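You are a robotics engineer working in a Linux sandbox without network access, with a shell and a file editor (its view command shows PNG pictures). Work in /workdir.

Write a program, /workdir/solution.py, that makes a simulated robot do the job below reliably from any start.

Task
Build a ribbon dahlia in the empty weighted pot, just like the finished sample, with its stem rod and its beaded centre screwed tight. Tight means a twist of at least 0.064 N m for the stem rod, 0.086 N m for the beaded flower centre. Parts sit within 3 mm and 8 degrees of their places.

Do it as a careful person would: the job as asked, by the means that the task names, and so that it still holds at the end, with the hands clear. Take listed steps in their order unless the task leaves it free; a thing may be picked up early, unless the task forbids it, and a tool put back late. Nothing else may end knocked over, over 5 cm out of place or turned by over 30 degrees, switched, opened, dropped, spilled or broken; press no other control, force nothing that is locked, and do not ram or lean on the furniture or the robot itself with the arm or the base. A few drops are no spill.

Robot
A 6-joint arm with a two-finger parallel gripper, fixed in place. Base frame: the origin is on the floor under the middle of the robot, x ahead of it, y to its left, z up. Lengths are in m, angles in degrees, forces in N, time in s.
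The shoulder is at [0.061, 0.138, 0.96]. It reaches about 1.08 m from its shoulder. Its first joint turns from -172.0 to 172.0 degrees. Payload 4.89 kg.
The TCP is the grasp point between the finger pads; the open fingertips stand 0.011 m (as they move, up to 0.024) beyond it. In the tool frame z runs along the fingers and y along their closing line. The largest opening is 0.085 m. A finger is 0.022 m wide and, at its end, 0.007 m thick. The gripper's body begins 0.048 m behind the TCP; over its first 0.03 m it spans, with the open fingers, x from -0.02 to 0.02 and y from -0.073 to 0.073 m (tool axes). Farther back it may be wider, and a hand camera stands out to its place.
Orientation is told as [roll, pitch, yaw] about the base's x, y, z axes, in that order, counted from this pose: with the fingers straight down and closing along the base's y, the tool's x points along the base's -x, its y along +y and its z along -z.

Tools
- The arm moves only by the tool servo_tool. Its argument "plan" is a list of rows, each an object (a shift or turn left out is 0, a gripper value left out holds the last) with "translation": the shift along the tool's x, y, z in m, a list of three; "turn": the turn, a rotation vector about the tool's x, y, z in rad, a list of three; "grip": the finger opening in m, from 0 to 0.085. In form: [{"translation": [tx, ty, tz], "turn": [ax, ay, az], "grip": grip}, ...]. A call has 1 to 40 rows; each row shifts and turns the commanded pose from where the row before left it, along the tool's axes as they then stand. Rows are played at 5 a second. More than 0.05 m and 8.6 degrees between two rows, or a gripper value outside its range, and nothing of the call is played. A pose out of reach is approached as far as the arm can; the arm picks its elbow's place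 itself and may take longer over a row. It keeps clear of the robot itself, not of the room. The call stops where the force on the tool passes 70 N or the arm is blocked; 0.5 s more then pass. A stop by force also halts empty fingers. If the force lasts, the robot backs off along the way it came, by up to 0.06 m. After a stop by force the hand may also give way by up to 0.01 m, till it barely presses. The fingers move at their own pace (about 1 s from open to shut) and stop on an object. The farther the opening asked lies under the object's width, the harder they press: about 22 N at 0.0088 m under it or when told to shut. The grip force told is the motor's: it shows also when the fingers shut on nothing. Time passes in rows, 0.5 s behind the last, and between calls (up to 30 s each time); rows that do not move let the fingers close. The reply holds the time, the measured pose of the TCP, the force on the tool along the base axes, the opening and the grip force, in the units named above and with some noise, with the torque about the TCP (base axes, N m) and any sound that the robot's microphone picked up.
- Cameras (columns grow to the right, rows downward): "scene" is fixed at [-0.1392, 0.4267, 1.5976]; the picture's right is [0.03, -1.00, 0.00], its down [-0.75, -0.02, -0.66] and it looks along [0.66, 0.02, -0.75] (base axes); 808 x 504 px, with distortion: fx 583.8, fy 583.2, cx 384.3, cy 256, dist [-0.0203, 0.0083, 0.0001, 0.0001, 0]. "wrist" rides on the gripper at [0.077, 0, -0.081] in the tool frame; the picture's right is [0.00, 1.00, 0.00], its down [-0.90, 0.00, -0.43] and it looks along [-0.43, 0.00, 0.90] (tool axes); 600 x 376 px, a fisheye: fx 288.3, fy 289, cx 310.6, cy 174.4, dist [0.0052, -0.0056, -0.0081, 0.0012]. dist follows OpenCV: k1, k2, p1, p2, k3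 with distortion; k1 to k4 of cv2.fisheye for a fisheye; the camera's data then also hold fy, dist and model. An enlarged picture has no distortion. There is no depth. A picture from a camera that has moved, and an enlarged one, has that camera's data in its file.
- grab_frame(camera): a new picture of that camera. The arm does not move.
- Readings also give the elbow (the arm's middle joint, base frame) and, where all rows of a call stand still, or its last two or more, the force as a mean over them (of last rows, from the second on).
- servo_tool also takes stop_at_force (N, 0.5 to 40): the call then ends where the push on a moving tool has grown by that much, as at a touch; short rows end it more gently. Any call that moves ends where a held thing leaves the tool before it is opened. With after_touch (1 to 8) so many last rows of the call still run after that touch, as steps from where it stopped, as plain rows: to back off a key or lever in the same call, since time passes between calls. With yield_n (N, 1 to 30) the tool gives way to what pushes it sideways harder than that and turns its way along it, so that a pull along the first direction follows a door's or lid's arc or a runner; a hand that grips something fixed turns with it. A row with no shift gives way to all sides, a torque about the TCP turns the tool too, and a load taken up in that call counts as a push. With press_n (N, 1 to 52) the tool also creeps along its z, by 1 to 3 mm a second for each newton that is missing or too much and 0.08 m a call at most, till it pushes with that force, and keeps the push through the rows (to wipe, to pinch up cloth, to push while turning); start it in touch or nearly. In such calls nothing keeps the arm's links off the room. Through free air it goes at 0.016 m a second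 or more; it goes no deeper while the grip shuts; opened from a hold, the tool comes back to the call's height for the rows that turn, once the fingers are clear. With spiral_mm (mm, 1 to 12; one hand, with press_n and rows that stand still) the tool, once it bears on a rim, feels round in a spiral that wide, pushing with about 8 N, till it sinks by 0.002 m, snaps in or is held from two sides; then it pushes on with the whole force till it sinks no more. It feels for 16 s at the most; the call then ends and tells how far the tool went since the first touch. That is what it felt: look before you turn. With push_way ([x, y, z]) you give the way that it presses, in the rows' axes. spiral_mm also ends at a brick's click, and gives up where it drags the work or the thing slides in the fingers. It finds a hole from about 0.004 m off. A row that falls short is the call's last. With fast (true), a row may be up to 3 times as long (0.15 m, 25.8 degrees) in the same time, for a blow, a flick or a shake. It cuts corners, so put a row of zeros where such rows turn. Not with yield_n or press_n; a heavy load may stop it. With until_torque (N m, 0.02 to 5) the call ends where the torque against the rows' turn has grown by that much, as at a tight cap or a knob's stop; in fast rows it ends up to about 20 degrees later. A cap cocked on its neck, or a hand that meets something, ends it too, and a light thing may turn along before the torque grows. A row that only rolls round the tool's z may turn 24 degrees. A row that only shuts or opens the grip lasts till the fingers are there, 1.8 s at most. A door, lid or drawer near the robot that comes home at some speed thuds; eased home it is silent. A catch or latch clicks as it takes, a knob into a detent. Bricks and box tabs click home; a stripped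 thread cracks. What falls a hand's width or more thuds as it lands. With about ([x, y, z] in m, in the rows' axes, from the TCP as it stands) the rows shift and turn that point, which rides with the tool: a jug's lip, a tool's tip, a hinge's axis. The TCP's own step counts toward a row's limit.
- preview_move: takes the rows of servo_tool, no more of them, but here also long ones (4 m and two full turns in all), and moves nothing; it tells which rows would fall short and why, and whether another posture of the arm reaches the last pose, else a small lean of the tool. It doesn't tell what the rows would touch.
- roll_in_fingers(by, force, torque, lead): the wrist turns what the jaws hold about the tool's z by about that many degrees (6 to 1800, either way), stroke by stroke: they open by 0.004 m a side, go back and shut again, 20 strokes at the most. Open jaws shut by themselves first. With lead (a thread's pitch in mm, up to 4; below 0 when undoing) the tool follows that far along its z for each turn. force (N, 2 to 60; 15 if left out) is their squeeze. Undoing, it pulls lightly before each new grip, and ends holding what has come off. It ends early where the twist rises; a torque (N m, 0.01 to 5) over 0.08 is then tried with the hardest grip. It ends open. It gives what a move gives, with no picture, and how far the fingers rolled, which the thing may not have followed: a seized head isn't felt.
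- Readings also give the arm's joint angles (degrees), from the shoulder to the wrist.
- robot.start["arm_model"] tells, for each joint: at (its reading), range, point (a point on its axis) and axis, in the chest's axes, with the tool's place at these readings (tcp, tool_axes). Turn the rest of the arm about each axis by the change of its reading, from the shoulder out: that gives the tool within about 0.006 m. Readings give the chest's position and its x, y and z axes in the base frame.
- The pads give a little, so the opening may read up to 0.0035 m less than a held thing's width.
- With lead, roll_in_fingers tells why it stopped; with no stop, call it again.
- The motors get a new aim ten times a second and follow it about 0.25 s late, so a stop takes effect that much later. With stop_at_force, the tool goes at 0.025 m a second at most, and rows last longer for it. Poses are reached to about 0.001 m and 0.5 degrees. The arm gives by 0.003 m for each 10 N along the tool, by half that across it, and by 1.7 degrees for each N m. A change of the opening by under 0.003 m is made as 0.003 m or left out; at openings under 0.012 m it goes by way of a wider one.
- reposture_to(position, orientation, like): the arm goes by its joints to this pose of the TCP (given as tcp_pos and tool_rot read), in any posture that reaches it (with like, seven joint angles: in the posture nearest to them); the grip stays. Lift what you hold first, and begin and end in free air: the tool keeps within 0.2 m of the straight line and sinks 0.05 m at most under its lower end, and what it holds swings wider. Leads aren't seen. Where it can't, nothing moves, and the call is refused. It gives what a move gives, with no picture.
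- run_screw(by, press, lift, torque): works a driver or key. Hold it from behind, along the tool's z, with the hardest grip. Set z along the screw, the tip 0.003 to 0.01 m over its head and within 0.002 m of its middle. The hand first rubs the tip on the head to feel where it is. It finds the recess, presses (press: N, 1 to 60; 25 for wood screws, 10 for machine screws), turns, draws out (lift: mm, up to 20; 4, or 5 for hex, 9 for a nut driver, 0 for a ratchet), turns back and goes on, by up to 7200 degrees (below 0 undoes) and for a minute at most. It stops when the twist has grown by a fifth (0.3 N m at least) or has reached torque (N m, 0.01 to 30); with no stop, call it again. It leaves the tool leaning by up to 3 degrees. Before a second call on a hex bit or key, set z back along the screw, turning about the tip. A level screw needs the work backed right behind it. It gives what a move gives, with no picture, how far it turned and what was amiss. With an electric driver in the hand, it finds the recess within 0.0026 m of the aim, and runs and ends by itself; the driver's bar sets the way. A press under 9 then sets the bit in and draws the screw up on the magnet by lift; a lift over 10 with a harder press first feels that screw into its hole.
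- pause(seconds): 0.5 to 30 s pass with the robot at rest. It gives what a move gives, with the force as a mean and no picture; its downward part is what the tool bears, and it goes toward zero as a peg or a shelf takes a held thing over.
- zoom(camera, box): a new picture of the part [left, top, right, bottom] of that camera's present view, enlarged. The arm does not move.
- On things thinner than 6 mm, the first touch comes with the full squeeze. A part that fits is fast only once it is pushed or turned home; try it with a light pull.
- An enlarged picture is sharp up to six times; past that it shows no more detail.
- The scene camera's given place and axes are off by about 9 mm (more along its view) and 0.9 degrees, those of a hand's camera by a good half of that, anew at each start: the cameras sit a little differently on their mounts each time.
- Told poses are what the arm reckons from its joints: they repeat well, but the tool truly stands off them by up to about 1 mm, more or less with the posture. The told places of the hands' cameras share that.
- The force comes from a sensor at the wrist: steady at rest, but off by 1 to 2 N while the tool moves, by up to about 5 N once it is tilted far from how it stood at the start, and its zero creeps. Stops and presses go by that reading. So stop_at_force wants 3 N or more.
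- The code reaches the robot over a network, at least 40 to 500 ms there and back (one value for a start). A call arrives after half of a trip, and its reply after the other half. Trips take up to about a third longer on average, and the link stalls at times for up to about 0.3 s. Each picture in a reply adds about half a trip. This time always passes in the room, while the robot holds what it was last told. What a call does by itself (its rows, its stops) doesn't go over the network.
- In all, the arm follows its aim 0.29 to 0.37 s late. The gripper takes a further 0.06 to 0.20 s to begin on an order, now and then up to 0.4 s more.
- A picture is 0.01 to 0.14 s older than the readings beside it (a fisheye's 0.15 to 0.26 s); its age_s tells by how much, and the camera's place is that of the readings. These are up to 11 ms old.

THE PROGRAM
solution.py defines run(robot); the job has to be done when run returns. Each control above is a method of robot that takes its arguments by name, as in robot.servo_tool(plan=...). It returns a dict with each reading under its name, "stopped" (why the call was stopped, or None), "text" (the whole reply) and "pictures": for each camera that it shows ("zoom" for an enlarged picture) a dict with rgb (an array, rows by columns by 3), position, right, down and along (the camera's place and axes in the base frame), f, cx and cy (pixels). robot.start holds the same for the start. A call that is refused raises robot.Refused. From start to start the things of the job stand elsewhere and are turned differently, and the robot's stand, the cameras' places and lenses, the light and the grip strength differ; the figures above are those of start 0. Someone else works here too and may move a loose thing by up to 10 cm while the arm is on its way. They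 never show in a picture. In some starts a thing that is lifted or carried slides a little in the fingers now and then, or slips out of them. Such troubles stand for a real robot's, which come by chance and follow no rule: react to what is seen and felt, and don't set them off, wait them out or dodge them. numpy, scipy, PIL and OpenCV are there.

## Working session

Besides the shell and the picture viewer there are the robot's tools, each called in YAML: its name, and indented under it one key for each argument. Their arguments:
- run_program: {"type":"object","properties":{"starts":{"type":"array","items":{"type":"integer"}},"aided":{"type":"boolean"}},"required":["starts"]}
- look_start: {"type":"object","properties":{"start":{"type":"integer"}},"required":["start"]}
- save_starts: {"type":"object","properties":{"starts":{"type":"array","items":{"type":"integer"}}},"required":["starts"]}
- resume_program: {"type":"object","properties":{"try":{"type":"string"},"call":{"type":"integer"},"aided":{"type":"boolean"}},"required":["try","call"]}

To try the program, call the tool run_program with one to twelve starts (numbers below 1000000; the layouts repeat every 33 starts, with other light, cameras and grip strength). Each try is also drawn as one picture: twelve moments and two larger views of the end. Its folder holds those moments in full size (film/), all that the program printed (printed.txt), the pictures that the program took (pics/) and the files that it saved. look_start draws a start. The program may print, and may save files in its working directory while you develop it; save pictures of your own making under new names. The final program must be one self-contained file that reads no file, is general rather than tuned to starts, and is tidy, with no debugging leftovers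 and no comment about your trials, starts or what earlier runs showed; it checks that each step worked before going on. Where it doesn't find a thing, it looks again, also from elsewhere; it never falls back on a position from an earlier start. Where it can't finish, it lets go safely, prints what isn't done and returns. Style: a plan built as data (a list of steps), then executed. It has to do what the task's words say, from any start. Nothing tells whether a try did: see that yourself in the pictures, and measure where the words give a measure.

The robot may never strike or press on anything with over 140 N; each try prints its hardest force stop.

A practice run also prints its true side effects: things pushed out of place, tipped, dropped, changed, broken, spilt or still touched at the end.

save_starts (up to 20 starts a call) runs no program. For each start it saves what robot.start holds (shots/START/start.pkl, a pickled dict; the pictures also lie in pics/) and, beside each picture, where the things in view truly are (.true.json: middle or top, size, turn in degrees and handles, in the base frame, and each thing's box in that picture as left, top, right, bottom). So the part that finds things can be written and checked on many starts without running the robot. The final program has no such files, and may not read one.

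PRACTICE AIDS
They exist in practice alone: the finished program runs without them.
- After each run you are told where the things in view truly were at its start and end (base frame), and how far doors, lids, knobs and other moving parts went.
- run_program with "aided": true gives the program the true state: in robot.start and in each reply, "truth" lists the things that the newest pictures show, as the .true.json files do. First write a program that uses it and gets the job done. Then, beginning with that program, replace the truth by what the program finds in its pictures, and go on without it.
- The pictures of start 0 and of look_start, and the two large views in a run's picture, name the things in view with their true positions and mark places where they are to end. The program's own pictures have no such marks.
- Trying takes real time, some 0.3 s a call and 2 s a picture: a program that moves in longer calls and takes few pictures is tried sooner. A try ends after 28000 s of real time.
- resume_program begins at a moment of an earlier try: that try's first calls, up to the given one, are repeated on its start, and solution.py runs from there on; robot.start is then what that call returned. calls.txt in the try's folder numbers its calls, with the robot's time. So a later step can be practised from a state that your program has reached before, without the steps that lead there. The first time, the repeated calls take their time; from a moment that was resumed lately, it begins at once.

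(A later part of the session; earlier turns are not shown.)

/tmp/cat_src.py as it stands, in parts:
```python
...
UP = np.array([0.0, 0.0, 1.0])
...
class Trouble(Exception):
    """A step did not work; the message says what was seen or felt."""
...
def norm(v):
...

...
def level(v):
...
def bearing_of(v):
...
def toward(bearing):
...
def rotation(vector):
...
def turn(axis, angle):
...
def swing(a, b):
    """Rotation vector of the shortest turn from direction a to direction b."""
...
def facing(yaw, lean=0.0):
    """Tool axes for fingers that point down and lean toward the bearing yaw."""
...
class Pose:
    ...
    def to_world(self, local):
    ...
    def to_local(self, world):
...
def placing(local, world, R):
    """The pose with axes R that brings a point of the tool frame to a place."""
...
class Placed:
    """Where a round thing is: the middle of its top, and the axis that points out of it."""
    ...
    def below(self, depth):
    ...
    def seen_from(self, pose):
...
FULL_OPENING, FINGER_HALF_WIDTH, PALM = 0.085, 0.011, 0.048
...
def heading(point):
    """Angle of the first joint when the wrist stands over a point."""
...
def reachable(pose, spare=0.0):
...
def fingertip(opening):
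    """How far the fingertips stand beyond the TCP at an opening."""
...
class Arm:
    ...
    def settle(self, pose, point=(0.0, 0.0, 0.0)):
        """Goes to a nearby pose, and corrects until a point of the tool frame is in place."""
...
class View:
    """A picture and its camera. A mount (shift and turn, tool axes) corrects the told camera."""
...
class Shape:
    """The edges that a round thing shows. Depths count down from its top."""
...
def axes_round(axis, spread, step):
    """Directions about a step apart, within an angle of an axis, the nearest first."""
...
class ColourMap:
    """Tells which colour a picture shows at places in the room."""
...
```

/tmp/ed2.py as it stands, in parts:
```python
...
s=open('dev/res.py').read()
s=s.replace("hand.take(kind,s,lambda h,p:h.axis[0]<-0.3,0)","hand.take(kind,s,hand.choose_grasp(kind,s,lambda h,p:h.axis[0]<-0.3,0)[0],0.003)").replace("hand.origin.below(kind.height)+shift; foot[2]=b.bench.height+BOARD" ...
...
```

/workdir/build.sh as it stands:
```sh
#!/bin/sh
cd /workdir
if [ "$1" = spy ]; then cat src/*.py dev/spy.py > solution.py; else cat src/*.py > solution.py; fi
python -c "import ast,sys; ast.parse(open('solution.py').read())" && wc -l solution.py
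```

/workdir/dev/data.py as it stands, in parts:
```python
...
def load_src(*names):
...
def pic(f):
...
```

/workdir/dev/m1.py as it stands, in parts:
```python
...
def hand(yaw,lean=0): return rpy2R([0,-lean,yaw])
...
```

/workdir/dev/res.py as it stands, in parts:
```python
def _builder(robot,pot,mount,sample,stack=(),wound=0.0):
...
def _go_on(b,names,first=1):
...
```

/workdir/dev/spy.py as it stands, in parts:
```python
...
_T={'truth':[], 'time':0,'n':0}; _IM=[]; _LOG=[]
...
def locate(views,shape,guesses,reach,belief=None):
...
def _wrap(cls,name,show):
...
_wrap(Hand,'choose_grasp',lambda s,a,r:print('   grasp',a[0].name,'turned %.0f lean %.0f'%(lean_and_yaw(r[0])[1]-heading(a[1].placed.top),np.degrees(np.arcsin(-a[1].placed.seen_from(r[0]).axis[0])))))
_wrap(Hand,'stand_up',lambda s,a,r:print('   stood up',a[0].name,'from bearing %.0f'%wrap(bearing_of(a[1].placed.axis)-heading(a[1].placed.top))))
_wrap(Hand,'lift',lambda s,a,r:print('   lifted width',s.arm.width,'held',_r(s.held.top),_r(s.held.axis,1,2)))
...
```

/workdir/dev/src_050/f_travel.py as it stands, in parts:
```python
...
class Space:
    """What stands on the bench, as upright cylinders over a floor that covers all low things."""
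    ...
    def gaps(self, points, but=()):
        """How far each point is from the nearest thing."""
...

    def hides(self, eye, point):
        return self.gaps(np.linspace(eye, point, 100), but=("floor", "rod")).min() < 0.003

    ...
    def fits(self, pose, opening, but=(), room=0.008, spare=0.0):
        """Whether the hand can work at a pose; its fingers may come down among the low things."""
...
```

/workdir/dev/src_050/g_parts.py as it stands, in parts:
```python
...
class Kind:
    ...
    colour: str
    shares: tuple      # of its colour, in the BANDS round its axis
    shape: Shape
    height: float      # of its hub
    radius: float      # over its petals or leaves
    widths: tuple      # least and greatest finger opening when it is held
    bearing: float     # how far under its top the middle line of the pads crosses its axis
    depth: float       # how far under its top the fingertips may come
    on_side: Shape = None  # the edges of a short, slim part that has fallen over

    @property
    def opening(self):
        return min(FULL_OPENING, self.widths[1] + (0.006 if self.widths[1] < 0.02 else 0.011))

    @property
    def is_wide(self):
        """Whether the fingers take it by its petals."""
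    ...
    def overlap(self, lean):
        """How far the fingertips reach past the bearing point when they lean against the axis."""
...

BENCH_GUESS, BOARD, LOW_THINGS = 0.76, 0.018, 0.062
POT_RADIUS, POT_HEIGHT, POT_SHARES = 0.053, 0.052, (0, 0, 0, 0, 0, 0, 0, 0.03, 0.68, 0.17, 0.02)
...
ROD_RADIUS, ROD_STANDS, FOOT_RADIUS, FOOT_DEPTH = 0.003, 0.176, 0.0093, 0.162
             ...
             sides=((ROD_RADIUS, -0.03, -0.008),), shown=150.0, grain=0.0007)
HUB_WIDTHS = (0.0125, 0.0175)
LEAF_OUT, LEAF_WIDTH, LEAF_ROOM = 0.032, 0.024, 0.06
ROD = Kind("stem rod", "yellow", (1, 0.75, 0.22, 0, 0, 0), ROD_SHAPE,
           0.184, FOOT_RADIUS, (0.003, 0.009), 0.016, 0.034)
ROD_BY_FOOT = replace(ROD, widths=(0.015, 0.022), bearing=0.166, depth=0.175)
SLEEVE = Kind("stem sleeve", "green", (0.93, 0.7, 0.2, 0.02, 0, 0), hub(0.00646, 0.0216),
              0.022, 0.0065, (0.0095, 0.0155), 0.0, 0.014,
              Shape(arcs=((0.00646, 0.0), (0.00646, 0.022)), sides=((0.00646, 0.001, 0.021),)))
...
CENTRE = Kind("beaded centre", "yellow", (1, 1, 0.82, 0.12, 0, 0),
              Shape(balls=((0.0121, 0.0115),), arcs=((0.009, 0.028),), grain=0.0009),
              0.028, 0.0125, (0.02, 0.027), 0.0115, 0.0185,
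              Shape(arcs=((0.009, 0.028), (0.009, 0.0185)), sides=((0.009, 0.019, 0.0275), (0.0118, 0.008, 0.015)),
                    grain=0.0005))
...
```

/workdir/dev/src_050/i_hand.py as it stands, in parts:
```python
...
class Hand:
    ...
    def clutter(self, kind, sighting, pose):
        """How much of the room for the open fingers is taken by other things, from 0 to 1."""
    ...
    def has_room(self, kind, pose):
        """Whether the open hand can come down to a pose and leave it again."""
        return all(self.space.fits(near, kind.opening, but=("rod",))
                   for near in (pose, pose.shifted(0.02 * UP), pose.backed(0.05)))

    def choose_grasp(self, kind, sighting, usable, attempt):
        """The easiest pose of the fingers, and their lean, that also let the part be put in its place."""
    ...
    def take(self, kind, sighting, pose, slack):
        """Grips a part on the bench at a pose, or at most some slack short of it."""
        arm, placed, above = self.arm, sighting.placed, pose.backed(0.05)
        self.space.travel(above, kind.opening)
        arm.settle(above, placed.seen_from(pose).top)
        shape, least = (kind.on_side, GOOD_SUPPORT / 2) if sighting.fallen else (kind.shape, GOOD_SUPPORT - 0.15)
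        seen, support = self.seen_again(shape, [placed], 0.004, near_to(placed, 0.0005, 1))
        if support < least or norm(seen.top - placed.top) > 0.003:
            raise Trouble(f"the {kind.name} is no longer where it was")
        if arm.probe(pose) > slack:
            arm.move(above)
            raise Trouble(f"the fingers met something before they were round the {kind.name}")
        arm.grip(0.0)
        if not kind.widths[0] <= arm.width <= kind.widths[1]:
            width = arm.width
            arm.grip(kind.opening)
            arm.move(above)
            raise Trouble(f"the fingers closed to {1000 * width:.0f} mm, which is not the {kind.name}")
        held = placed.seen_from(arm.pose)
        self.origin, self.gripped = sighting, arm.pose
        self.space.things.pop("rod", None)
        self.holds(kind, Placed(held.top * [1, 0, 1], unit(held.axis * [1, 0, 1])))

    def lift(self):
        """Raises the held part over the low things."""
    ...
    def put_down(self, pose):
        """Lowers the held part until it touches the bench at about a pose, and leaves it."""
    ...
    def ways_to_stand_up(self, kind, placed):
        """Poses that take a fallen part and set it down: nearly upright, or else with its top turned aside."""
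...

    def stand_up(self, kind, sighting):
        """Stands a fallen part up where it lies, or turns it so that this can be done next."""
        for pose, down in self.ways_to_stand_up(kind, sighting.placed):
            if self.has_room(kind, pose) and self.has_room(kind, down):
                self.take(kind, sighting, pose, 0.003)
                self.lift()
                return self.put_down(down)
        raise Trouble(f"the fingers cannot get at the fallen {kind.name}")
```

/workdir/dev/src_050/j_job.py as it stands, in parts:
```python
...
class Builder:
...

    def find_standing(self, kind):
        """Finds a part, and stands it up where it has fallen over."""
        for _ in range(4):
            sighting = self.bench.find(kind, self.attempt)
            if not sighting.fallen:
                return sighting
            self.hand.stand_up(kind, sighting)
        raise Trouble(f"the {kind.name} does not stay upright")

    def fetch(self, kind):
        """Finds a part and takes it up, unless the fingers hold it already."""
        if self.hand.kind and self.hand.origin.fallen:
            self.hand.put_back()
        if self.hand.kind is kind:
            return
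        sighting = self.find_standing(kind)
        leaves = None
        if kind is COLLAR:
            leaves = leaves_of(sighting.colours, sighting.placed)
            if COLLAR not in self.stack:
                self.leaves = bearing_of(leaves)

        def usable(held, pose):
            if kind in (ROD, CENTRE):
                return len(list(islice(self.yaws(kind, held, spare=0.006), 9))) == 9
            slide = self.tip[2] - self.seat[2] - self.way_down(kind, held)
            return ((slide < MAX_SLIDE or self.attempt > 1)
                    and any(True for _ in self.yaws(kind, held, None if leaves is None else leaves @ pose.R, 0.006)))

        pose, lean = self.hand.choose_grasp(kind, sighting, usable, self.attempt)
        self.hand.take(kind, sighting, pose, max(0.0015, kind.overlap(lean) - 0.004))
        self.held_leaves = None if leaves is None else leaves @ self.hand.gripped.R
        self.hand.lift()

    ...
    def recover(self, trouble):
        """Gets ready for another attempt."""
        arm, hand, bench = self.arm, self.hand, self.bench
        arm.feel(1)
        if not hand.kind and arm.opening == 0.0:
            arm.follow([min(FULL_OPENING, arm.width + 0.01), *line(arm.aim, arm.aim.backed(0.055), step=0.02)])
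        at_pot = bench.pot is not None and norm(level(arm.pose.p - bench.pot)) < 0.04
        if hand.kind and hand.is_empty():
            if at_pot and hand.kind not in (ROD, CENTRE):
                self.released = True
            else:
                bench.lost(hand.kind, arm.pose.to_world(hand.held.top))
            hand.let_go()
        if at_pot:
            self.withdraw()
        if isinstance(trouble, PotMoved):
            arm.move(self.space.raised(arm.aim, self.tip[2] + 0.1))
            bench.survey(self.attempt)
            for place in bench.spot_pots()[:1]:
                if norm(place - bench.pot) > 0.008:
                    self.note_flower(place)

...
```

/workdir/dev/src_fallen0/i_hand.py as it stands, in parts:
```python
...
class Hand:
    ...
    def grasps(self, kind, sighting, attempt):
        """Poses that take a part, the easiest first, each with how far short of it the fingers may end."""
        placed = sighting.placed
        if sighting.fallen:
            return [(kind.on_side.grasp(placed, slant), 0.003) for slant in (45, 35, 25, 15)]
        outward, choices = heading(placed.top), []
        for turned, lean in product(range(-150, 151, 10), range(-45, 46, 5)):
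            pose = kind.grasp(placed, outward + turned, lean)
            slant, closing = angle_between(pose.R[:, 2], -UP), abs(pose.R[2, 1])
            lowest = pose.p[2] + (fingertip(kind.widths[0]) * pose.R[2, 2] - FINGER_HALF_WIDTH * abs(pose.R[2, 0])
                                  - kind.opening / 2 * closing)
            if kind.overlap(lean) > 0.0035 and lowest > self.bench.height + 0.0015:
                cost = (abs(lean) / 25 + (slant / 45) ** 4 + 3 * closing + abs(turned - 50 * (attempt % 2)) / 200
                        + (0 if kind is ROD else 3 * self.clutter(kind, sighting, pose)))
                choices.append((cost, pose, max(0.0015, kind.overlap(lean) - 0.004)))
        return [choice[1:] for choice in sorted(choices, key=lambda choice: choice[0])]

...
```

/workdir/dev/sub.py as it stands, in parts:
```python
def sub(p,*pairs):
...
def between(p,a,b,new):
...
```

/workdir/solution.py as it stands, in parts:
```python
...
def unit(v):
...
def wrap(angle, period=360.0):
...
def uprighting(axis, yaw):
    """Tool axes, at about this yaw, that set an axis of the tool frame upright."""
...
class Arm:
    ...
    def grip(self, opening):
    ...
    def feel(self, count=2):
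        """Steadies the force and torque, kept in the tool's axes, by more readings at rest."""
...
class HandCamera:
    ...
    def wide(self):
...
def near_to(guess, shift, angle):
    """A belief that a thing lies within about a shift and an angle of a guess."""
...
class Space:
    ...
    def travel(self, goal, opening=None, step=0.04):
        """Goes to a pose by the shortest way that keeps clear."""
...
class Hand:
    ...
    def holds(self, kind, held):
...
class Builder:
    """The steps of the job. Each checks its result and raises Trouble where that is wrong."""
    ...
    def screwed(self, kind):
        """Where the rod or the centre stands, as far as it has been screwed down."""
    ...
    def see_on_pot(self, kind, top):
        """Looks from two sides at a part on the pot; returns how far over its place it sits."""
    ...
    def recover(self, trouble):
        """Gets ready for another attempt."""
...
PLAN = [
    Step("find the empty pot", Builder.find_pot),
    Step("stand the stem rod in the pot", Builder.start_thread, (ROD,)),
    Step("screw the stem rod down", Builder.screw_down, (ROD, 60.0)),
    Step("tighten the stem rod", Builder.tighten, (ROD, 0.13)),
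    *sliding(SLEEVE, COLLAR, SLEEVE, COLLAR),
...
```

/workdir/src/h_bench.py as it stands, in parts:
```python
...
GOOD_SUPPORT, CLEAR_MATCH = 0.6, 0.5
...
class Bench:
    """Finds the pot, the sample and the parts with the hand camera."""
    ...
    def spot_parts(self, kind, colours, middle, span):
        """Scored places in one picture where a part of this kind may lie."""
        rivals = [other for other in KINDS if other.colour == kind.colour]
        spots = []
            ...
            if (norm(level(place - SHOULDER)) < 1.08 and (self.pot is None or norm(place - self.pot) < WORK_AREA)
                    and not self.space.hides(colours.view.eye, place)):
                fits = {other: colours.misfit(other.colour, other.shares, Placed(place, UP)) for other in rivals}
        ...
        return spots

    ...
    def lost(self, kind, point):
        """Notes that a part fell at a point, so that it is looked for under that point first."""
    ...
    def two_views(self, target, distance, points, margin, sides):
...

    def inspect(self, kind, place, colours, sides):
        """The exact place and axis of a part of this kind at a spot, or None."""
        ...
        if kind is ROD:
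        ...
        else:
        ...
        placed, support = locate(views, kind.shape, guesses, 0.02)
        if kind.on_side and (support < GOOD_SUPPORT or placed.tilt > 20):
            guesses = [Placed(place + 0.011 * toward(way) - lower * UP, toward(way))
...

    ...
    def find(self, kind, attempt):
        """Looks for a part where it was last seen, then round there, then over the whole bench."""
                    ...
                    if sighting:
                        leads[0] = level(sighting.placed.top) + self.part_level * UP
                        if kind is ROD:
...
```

View /tmp/s.png

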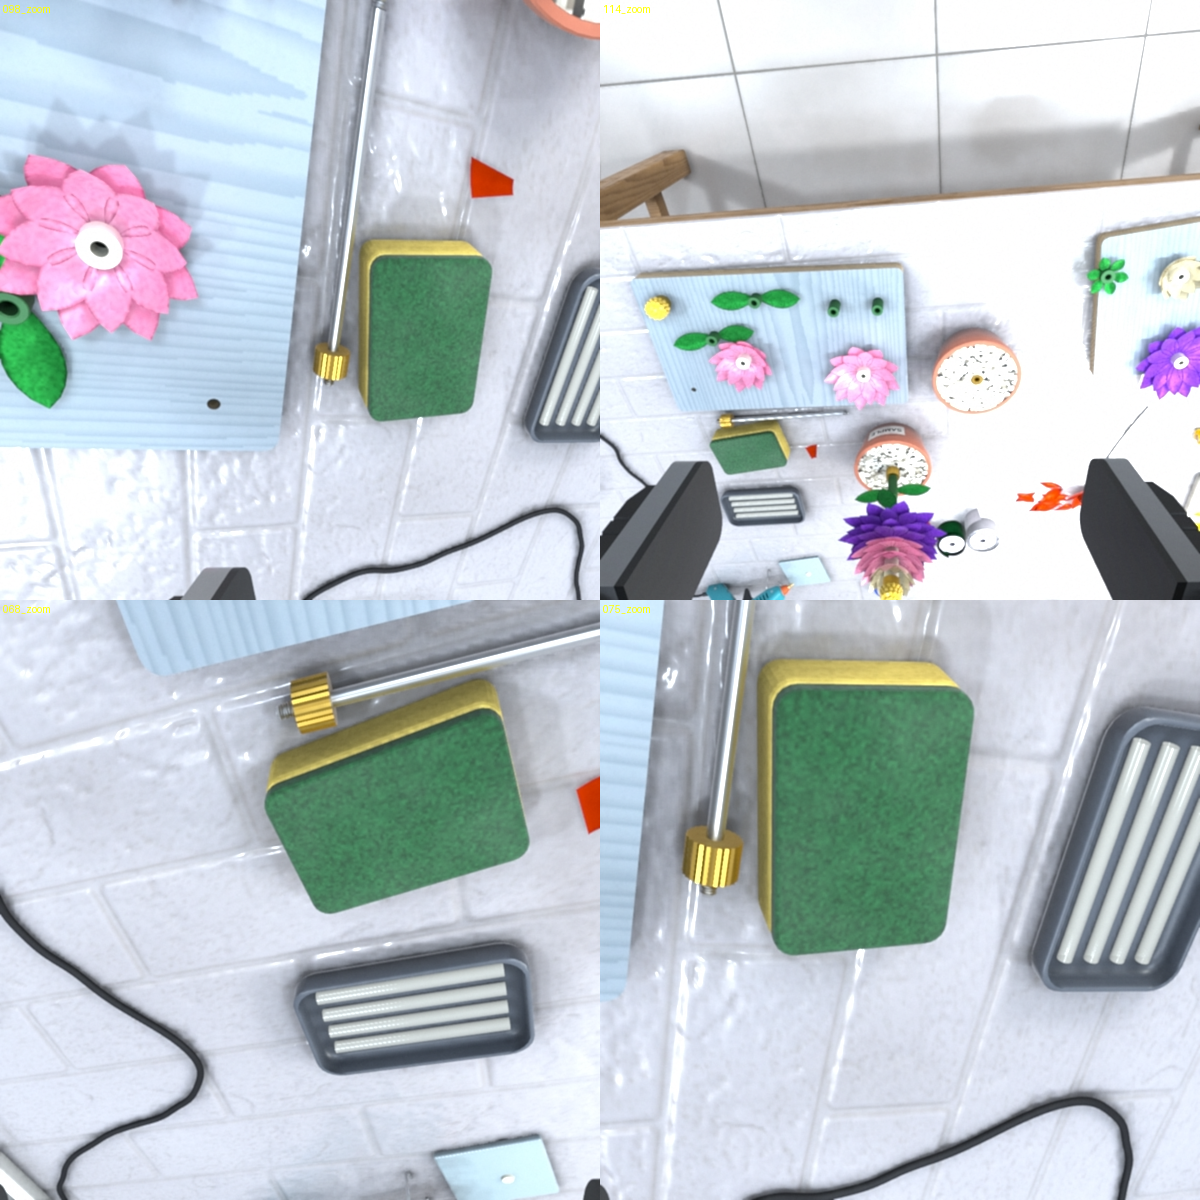

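```bash
cd /workdir && python3 - <<'EOF'
import sys; sys.path.insert(0,'dev')
from sub import *
sub('src/g_parts.py',
("    on_side: Shape = None  # the edges of a short, slim part that has fallen over","    on_side: Shape = None  # the edges of a slim part that has fallen over"),
('''BENCH_GUESS, BOARD''','''def lying_rod(length, depth=0.0):
    """The foot of a fallen rod, which begins at a depth, and some length of the shaft."""
    end, cuts = depth + ROD_STANDS - FOOT_DEPTH, depth - np.linspace(length, 0.004, 2 + int(length / 0.05))
    return Shape(arcs=((FOOT_RADIUS, depth), (FOOT_RADIUS, end)), grain=0.0006,
                 sides=((FOOT_RADIUS, depth, end), *((ROD_RADIUS, *ends) for ends in zip(cuts, cuts[1:]))))


BENCH_GUESS, BOARD'''),
("0.184, FOOT_RADIUS, (0.003, 0.009), 0.016, 0.034)","0.184, FOOT_RADIUS, (0.003, 0.009), 0.016, 0.034, lying_rod(0.06, FOOT_DEPTH))"))
sub('src/f_travel.py',
('''    def hides(self, eye, point):
        return self.gaps(np.linspace(eye, point, 100), but=("floor", "rod")).min() < 0.003''',
'''    def hides(self, eye, point, but=()):
        return self.gaps(np.linspace(eye, point, 100), ("floor", "rod", *but)).min() < 0.003'''))
sub('src/h_bench.py',
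("not self.space.hides(colours.view.eye, place)):",'not self.space.hides(colours.view.eye, place, ("flower",) if kind is ROD else ())):'),
('''    def inspect(self, kind, place, colours, sides):''','''    def inspect_lying_rod(self, place, eye, sides):
        """The exact place and axis of a fallen rod whose foot shows at a spot, or None."""
        points = [place + (place - eye) * (self.height + ground + FOOT_RADIUS - place[2]) / (place - eye)[2]
                  for ground in (0.0, BOARD, POT_HEIGHT)]
        guesses = [Placed(foot + 0.007 * toward(way), toward(way)) for foot, way in product(points, range(0, 360, 8))]
        for length, margin, reach in ((0.04, 0.06, 0.02), (0.15, 0.02, 0.004)):
            views = self.two_views(place + 0.173 * UP, 0.06, points, margin, sides)
            foot, support = locate(views, lying_rod(length), guesses, reach)
            if support < GOOD_SUPPORT - 0.1 or abs(foot.tilt - 90) > 20:
                return None
            points = [foot.top, foot.below(-FOOT_DEPTH)]
            guesses = [Placed(foot.top, axis) for axis in axes_round(foot.axis, 6, 1.2)]
        return Placed(points[1], foot.axis)

    def inspect(self, kind, place, colours, sides):'''),
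('''        if kind.on_side and (support < GOOD_SUPPORT or placed.tilt > 20):''','''        if kind is ROD and support < GOOD_SUPPORT:
            return self.inspect_lying_rod(place, colours.view.eye, sides)
        if kind in (SLEEVE, CENTRE) and (support < GOOD_SUPPORT or placed.tilt > 20):'''),
("leads[0] = level(sighting.placed.top) + self.part_level * UP","leads[0] = level(sighting.placed.below(kind.height)) + self.part_level * UP"))
sub('src/i_hand.py',
('''        return all(self.space.fits(near, kind.opening, but=("rod",))''','''        return all(self.space.fits(near, kind.opening, but=("rod", "flower") if kind is ROD else ("rod",))'''),
("arm.settle(above, placed.seen_from(pose).top)","arm.settle(above, [0, 0, fingertip(kind.opening)])"))
between('src/i_hand.py','    def stand_up(self',None,'''    def slanting_grasp(self, placed):
        """A pose that takes a rod which lies across the pot, such that it can be set upright; or None."""
        flat = level(placed.axis)
        pose = placing([0, 0, fingertip(0.0) - 0.009], placed.below(0.065),
                       rotation(swing(flat, placed.axis)) @ facing(bearing_of(flat), -50))
        on_pot = norm(placed.below(FOOT_DEPTH) - self.bench.pot) < POT_RADIUS
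        clear = norm(level(placed.below(0.065) - self.bench.pot)) > POT_RADIUS + 0.016
        return pose if on_pot and clear and self.has_room(ROD, pose) else None

    def grasps_of_lying_rod(self, sighting):
        """Poses that take a rod where it lies, the easiest first."""
        placed, choices = sighting.placed, []
        ground = placed.below(FOOT_DEPTH)[2] - FOOT_RADIUS
        for depth, half, lean, roll in product(np.arange(0.078, 0.15, 0.01), (0, 180), range(-30, 31, 10),
                                               range(-27, 28, 3)):
            spin, middle = turn(placed.axis, roll), placed.below(depth)
            dip = min(0.007, middle[2] - ground - 0.001 - (ROD.opening / 2 + 0.007) * abs(np.sin(np.radians(roll))))
            tips = middle - (dip - FINGER_HALF_WIDTH * abs(np.sin(np.radians(lean)))) * spin @ UP
            pose = placing([0, 0, fingertip(0.0)], tips, spin @ facing(bearing_of(placed.axis) + half, lean))
            if dip > 0.001 and reachable(pose):
                choices.append((6 * self.clutter(ROD, sighting, pose) - dip / 0.004 + abs(lean) / 60
                                + abs(depth - ROD_BALANCE) / 0.08, pose))
        return [pose for _, pose in sorted(choices, key=lambda choice: choice[0])]

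    def ways_onto_pot(self, sighting):
        """Poses that take a fallen rod and lay it across the pot, with its tip toward the robot."""
        pot = self.bench.pot
        ways = [toward(heading(pot) + turned) for turned in (140, -140, 120, -120, 100, -100)]
        goals = [Placed(pot + (ROD.height - 0.042) * way + FOOT_RADIUS * UP, way) for way in ways]
        goals = [goal for goal in goals if self.slanting_grasp(goal)]
        for pose, goal in product(self.grasps_of_lying_rod(sighting), goals):
            held = sighting.placed.seen_from(pose)
            R = facing(bearing_of(-held.axis[0] * goal.axis))
            yield pose, placing(held.top, goal.top, rotation(swing(R @ held.axis, goal.axis)) @ R)

    def shift_fallen(self, kind, sighting):
        """Stands a fallen part up, or lays it down so that it can be set upright next."""
        placed = sighting.placed
        for pose, down in self.ways_onto_pot(sighting) if kind is ROD else self.ways_to_stand_up(kind, placed):
            if self.has_room(kind, pose) and self.has_room(kind, down):
                self.take(kind, sighting, pose, 0.003)
                self.lift()
                self.put_down(down)
                return self.bench.lost(kind, down.to_world(pose.to_local(placed.below(kind.height))))
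        raise Trouble(f"the fingers cannot get at the fallen {kind.name}")
''')
sub('src/g_parts.py',("HUB_WIDTHS = (0.0125, 0.0175)","ROD_BALANCE = 0.126  # how far from its tip the rod balances\nHUB_WIDTHS = (0.0125, 0.0175)"))
between('src/j_job.py','    def find_standing(self','    def fetch(self','''    def find_ready(self, kind):
        """Finds a part, and shifts a fallen one until it can be taken to its place."""
        for _ in range(4):
            sighting = self.bench.find(kind, self.attempt)
            if not sighting.fallen or (kind is ROD and self.hand.slanting_grasp(sighting.placed)):
                return sighting
            self.hand.shift_fallen(kind, sighting)
        raise Trouble(f"the {kind.name} does not stay as it is set down")

''')
sub('src/j_job.py',("self.find_standing(kind)","self.find_ready(kind)"),
('''        pose, lean = self.hand.choose_grasp(kind, sighting, usable, self.attempt)
        self.hand.take(kind, sighting, pose, max(0.0015, kind.overlap(lean) - 0.004))
''','''        if sighting.fallen:
            self.hand.take(kind, sighting, self.hand.slanting_grasp(sighting.placed), 0.003)
        else:
            pose, lean = self.hand.choose_grasp(kind, sighting, usable, self.attempt)
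            self.hand.take(kind, sighting, pose, max(0.0015, kind.overlap(lean) - 0.004))
'''),
("bench.lost(hand.kind, arm.pose.to_world(hand.held.top))","bench.lost(hand.kind, arm.pose.to_world(hand.held.below(hand.kind.height)))"))
sub('dev/spy.py',("_wrap(Hand,'stand_up',","_wrap(Hand,'shift_fallen',"))
EOF
tail -8 dev/spy.py; cat dev/brief.sh
cat > dev/t_rod1.py <<'EOF'
from data import *
globals().update(load_src())
class A: pass
b=Bench.__new__(Bench); b.arm=A(); b.space=Space(b.arm,0.82); b.height=0.76; b.pot=np.array([0.666,0.648,0.812])
R='/workdir/runs/050_start207/pics/'
for n in ('051_wrist','057_wrist','064_wrist','071_wrist','072_zoom','097_wrist','098_zoom'):
    if not os.path.exists(R+n+'.png'): continue
    cm=ColourMap(View(pic(R+n+'.png')),np.ones(3))
    print(n,[(round(m,2),q[:2].round(3).tolist()) for m,q in sorted(b.spot_parts(ROD,cm,np.array([0.93,0.4,0.789]),0.13),key=lambda s:s[0])[:5]])
EOF
cd dev; python3 t_rod1.py; ls ../runs/050_start207/pics/*.png | sed -n 28,50p | xargs -n1 basename | tr '\n' ' '
```

```text
        if not line_.startswith((' ','==')): _p('c%d'%_T['n'],line_[:140])
    globals()['print']=pr
    try: _run(_Robot(robot))
    except Exception: pr(' '+_tb.format_exc()); _p(_tb.format_exc()[-600:])
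    _pickle.dump(_LOG,open('log.pkl','wb'))
    for n in range(0,len(_IM),60):
        ims=_IM[n:n+60]; ims+=[ims[0]*0]*(-len(ims)%10)
        cv2.imwrite('fits%d.jpg'%(n//60),np.vstack([np.hstack(ims[i:i+10]) for i in range(0,len(ims),10)])[:,:,::-1])
#!/bin/sh
# brief log: steps, troubles, twists, grasp, weak fits
for r in "$@"; do echo "#### $r"; awk '/ su /{ if ($5+0<0.55) print substr($0,1,150); next } /touch/{next} /lifted/{next} {print substr($0,1,260)}' /workdir/runs/$r/log.txt; done
064_wrist [(0.17, [0.941, 0.459]), (0.27, [0.833, 0.317]), (0.27, [0.839, 0.3])]
071_wrist [(0.15, [0.941, 0.461]), (0.26, [0.832, 0.317]), (0.28, [0.84, 0.302])]
072_zoom [(0.13, [0.941, 0.458]), (0.3, [0.833, 0.318]), (0.32, [0.842, 0.302]), (0.4, [0.911, 0.509])]
097_wrist [(0.13, [0.941, 0.461]), (0.26, [0.834, 0.318]), (0.28, [0.839, 0.299])]
098_zoom [(0.07, [0.946, 0.459]), (0.47, [0.911, 0.516])]
068_zoom.png 071_wrist.png 072_zoom.png 075_zoom.png 077_zoom.png 080_wrist.png 082_zoom.png 084_zoom.png 087_wrist.png 088_zoom.png 090_wrist.png 091_zoom.png 093_wrist.png 094_zoom.png 097_wrist.png 098_zoom.png 100_zoom.png 102_zoom.png 105_wrist.png 106_zoom.png 109_wrist.png 110_zoom.png 113_wrist.png 
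```

```bash
cd /workdir && cat > dev/rod_a.py <<'EOF'

def _run(robot):
    b=_builder(robot,[665.3,646.7,812.7],([-7.3,0.7,0.2],[-0.17,0.6,0.5]),[0.845,0.664])
    b.bench.cast=np.ones(3); b.bench.leads={ROD:[np.array([0.93,0.395,0.789])]}
    _go_on(b,PLAN[1:4])
    print('done',[(t['name'],t['centre'],t.get('tilt')) for t in _T['truth'] if 'rod' in t['name']])
EOF
./build.sh spy && cat dev/res.py dev/rod_a.py >> solution.py
```

```text
1980 solution.py
```

resume_program:
  try: "050_start207"
  call: 48
  aided: true

```text
start 207: the program ran to its end; ended at 601 s after 274 calls; force stops 0; side effects: none; picture: runs/051_start207/film.png
truly, at the start (base frame, m): weighted pot middle [0.666, 0.648, 0.786], turned -47.0 degrees; stem sleeve middle [0.676, 0.501, 0.789], turned -47.0 degrees; leaf collar middle [0.764, 0.391, 0.785], turned -47.0 degrees; stem sleeve middle [0.711, 0.465, 0.789], turned -47.0 degrees; leaf collar middle [0.84, 0.38, 0.785], turned -47.0 degrees; calyx middle [0.484, 0.671, 0.785], turned -115.0 degrees; largest petal ring middle [0.31, 0.874, 0.785], turned -134.0 degrees; large petal ring middle [0.493, 0.834, 0.787], turned 29.0 degrees; medium petal ring middle [0.764, 0.547, 0.789], turned -47.0 degrees; small petal ring middle [0.852, 0.467, 0.79], turned -47.0 degrees; smallest petal ring middle [0.432, 0.734, 0.789], turned 61.0 degrees; stem rod middle [0.931, 0.397, 0.862], turned -47.0 degrees; beaded flower centre middle [0.84, 0.312, 0.792], turned -47.0 degrees
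truly, at the end (base frame, m): weighted pot middle [0.666, 0.645, 0.786], turned -52.0 degrees; stem sleeve middle [0.676, 0.502, 0.789], turned -48.0 degrees; leaf collar middle [0.761, 0.391, 0.785], turned -48.0 degrees; stem sleeve middle [0.71, 0.465, 0.789], turned -48.0 degrees; leaf collar middle [0.837, 0.378, 0.785], turned -39.0 degrees; calyx middle [0.484, 0.671, 0.785], turned -115.0 degrees; largest petal ring middle [0.31, 0.874, 0.785], turned -134.0 degrees; large petal ring middle [0.493, 0.834, 0.787], turned 29.0 degrees; medium petal ring middle [0.763, 0.546, 0.789], turned -48.0 degrees; small petal ring middle [0.842, 0.422, 0.79], turned -65.0 degrees; smallest petal ring middle [0.432, 0.734, 0.789], turned 61.0 degrees; stem rod middle [0.666, 0.645, 0.896], turned -58.0 degrees; beaded flower centre middle [0.835, 0.31, 0.792], turned -48.0 degrees; finished dahlia middle [0.849, 0.669, 0.884], turned -37.0 degrees; stem parts board middle [0.8, 0.446, 0.769], turned -48.0 degrees; petal board middle [0.403, 0.81, 0.769], turned -39.0 degrees
c16 stand the stem rod in the pot the fingers cannot get at the fallen stem rod
c274 done [('stem rod', [0.666, 0.645, 0.896], 0)]
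```

```bash
cd /workdir && cut -c1-220 runs/051_start207/log.txt; ls runs/051_start207
```

```text
== stand the stem rod in the pot (call 2, t 0) pot:-47.0
     0 inspect     c8 su 0.00 top [949.2, 454.7, 962.7] tilt 0.0 off [0.0, 0.0, 0.0] | sponge d[23.8, 52.3] zNone tilt None
     2 inspect_lying_rod c12 su 0.74 top [952.1, 461.8, 767.9] tilt 93.2 off [-12.0, 5.1, -2.1] | sponge d[20.9, 45.2] zNone tilt None
     4 inspect_lying_rod c16 su 0.65 top [955.4, 461.2, 758.9] tilt 99.0 off [3.2, -0.6, -9.0] | sponge d[17.6, 45.8] zNone tilt None
stand the stem rod in the pot the fingers cannot get at the fallen stem rod
== stand the stem rod in the pot (call 17, t 133) pot:-47.0
     6 inspect     c23 su 0.00 top [949.6, 451.9, 962.7] tilt 0.0 off [0.0, 0.0, 0.0] | sponge d[23.4, 55.1] zNone tilt None
     8 inspect_lying_rod c27 su 0.77 top [952.2, 462.2, 767.4] tilt 91.7 off [-12.9, 7.3, -2.6] | sponge d[20.8, 44.8] zNone tilt None
    10 inspect_lying_rod c31 su 0.70 top [951.7, 460.3, 765.9] tilt 95.1 off [-0.6, -1.8, -1.5] | sponge d[21.3, 46.7] zNone tilt None
    12 take        c34 su 0.86 top [844.2, 580.8, 752.1] tilt 97.0 off [0.4, 0.5, 0.6] | medium petal d[-80.2, -33.8] z[0.778, 0.8] tilt 0
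    [35] touch [0.9236, 0.4753, 0.8017]
    [36] touch [0.9231, 0.4753, 0.8]
    [37] touch [0.9235, 0.475, 0.7982]
   lifted width 0.0059 held [-137.7, 0.0, 13.1] [-1.0, 0.0, -0.09]
   stood up stem rod from bearing 103
    13 inspect     c51 su 0.00 top [696.5, 649.6, 962.7] tilt 0.0 off [0.0, 0.0, 0.0] | weighted pot d[-30.5, -1.6] z[0.76, 0.812] tilt 0
    15 inspect_lying_rod c55 su 0.54 top [680.3, 646.5, 819.1] tilt 97.0 off [-27.9, -6.4, 49.1] | weighted pot d[-14.3, 1.5] z[0.76, 0.812] tilt 0
    17 inspect_lying_rod c59 su 0.54 top [680.1, 646.4, 819.9] tilt 95.6 off [-0.2, -0.1, 0.9] | weighted pot d[-14.1, 1.6] z[0.76, 0.812] tilt 0
    19 take        c63 su 0.59 top [518.7, 651.6, 804.3] tilt 96.3 off [-0.2, -0.9, 0.2] | calyx d[-34.7, 19.4] z[0.778, 0.793] tilt 0
   lifted width 0.0059 held [-41.3, 0.0, -35.0] [-0.64, 0.0, -0.77]
    20 sight_mouth c68 su 0.96 top [665.2, 646.7, 812.7] tilt 0.0 off [-0.1, 0.0, 0.0] | weighted pot d[0.8, 1.3] z[0.76, 0.812] tilt 0
    21 check_hold  c70 su 0.61 top [664.4, 645.6, 846.2] tilt 0.8 off [-1.2, -0.9, -3.4] | weighted pot d[1.6, 2.4] z[0.76, 0.812] tilt 0
   hold moved 3.8 stem rod width 0.0059 held [-40.6, 0.1, -31.2] [-0.65, -0.01, -0.76]
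    22 check_hold  c72 su 0.60 top [664.8, 646.1, 850.2] tilt 0.3 off [0.1, -0.5, 1.0] | weighted pot d[1.2, 1.9] z[0.76, 0.812] tilt 0
    [77] touch [0.6708, 0.641, 0.9436]
    [78] touch [0.671, 0.641, 0.9436]
   fast True calls 9 depth 1.9
== screw the stem rod down (call 93, t 269) pot:-51.0 rod:115.0
    23 see_on_pot  c97 su 0.54 top [666.3, 645.0, 994.3] tilt 0.1 off [1.1, -1.7, 0.1] | stem rod d[0.7, 1.0] z[0.81, 0.994] tilt 0
   twists to 2100 160:198/5(-50) 140:74/4(-51) 140:58/4(-51) 140:61/5(-51) 140:45/5(-51) 140:34/6(-51) 140:60/5(-51) 140:49/4(-51) 140:46/3(-52) 140:57/4(-52) 140:68/5(-52) 140:56/3(-52) 140:60/4(-52) 140:49/4(-52) 120:4
    25 see_on_pot  c251 su 0.55 top [665.8, 644.0, 988.5] tilt 0.1 off [-0.5, -1.0, -0.3] | stem rod d[0.2, 1.0] z[0.804, 0.988] tilt 0
== tighten the stem rod (call 251, t 567) pot:-52.0 rod:-18.0
   twists to 2140 8:9/10 8:64/10 3:75/11 3:61/11 3:66/11 3:97/11 3:124/10 3:93/10 3:135/10 3:136/10
done [('stem rod', [0.666, 0.645, 0.896], 0)]
calls.txt
film
film.png
fits0.jpg
log.pkl
log.txt
pics
printed.txt
solution.py
```

View /workdir/runs/051_start207/fits0.jpg

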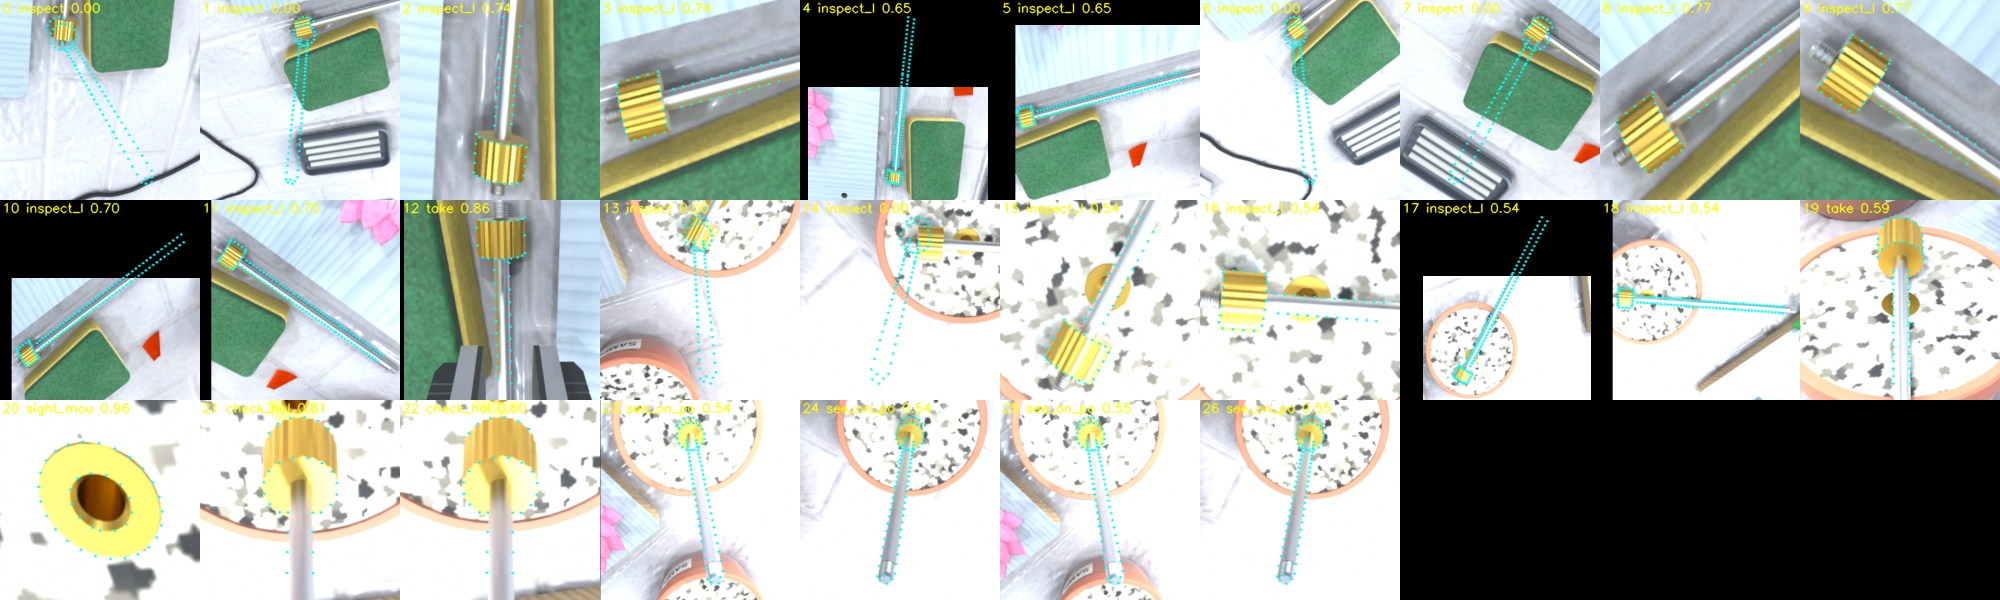

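```bash
cd /workdir && python3 - <<'EOF'
import sys; sys.path.insert(0,'dev')
from sub import *
between('src/h_bench.py','    def inspect_lying_rod(self','    def inspect(self','''    def inspect_lying_rod(self, place, eye, sides):
        """The exact place and axis of a fallen rod whose foot shows at a spot, or None."""
        feet = [place + (place - eye) * (self.height + ground + FOOT_RADIUS - place[2]) / (place - eye)[2]
                for ground in (0.0, BOARD, POT_HEIGHT)]
        guesses = [Placed(foot + 0.007 * toward(way), toward(way)) for foot, way in product(feet, range(0, 360, 6))]
        foot, support = locate(self.two_views(place + 0.173 * UP, 0.06, feet, 0.06, sides),
                               lying_rod(0.04), guesses, 0.02)
        if support < GOOD_SUPPORT - 0.15 or abs(foot.tilt - 90) > 20:
            return None
        ends = [foot.top, foot.below(-FOOT_DEPTH)]
        along = wrap(bearing_of(foot.axis) - heading(place), 180)
        views = self.two_views(np.mean(ends, axis=0) + 0.19 * UP, 0.06, ends, 0.025, (along - 50, along + 50))
        guesses = [Placed(foot.top, axis) for axis in axes_round(unit(level(foot.axis)), 18, 1.2)
                   if abs(wrap(bearing_of(axis) - bearing_of(foot.axis))) < 9]
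        foot, support = locate(views, lying_rod(0.15), guesses, 0.002, near_to(foot, 0.001, 10))
        return Placed(foot.below(-FOOT_DEPTH), foot.axis) if support > GOOD_SUPPORT - 0.15 else None

''')
EOF
cat > dev/rod_b.py <<'EOF'

def _rod(): return [(t['centre'],t.get('yaw'),t.get('tilt')) for t in _T['truth'] if 'rod' in t['name']]
def _run(robot):
    b=Builder(robot); _T['b']=b; _go_on(b,PLAN[:1],0); b.attempt=0
    rng=np.random.default_rng(int(abs(b.bench.pot[0]*1e6))%100000)
    for _ in range(3):
        try: b.fetch(ROD); break
        except Trouble as t: print('helper',t); b.recover(t)
    hand=b.hand; start=hand.origin.placed.below(ROD.height)
    for _ in range(200):
        s=rng.choice([0.0,0.0,rng.uniform(0.1,0.8)]); way=rng.uniform(0,360)
        foot=level(start+s*(b.bench.pot-start))+(0.79 if s==0 else 0.83)*UP
        axis=turn(toward(way+90),rng.uniform(10,16))@UP
        pose=placing(hand.held.below(ROD.height),foot,rotation(swing(UP,axis))@uprighting(hand.held.axis,heading(foot)))
        if b.space.fits(pose,0.03) and reachable(pose,0.005): break
    b.space.travel(pose); b.arm.grip(0.085); hand.holds(None,None); b.arm.feel(4); b.bench.lost(ROD,foot); b.camera.wide()
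    print('dropped s %.1f way %.0f'%(s,wrap(way-heading(foot))),_rod())
    if _go_on(b,PLAN[1:2]): print('high %.1f'%(1e3*b.see_on_pot(ROD,b.screwed(ROD).top)),_rod())
EOF
./build.sh spy && cat dev/res.py dev/rod_b.py >> solution.py
```

```text
1983 solution.py
```

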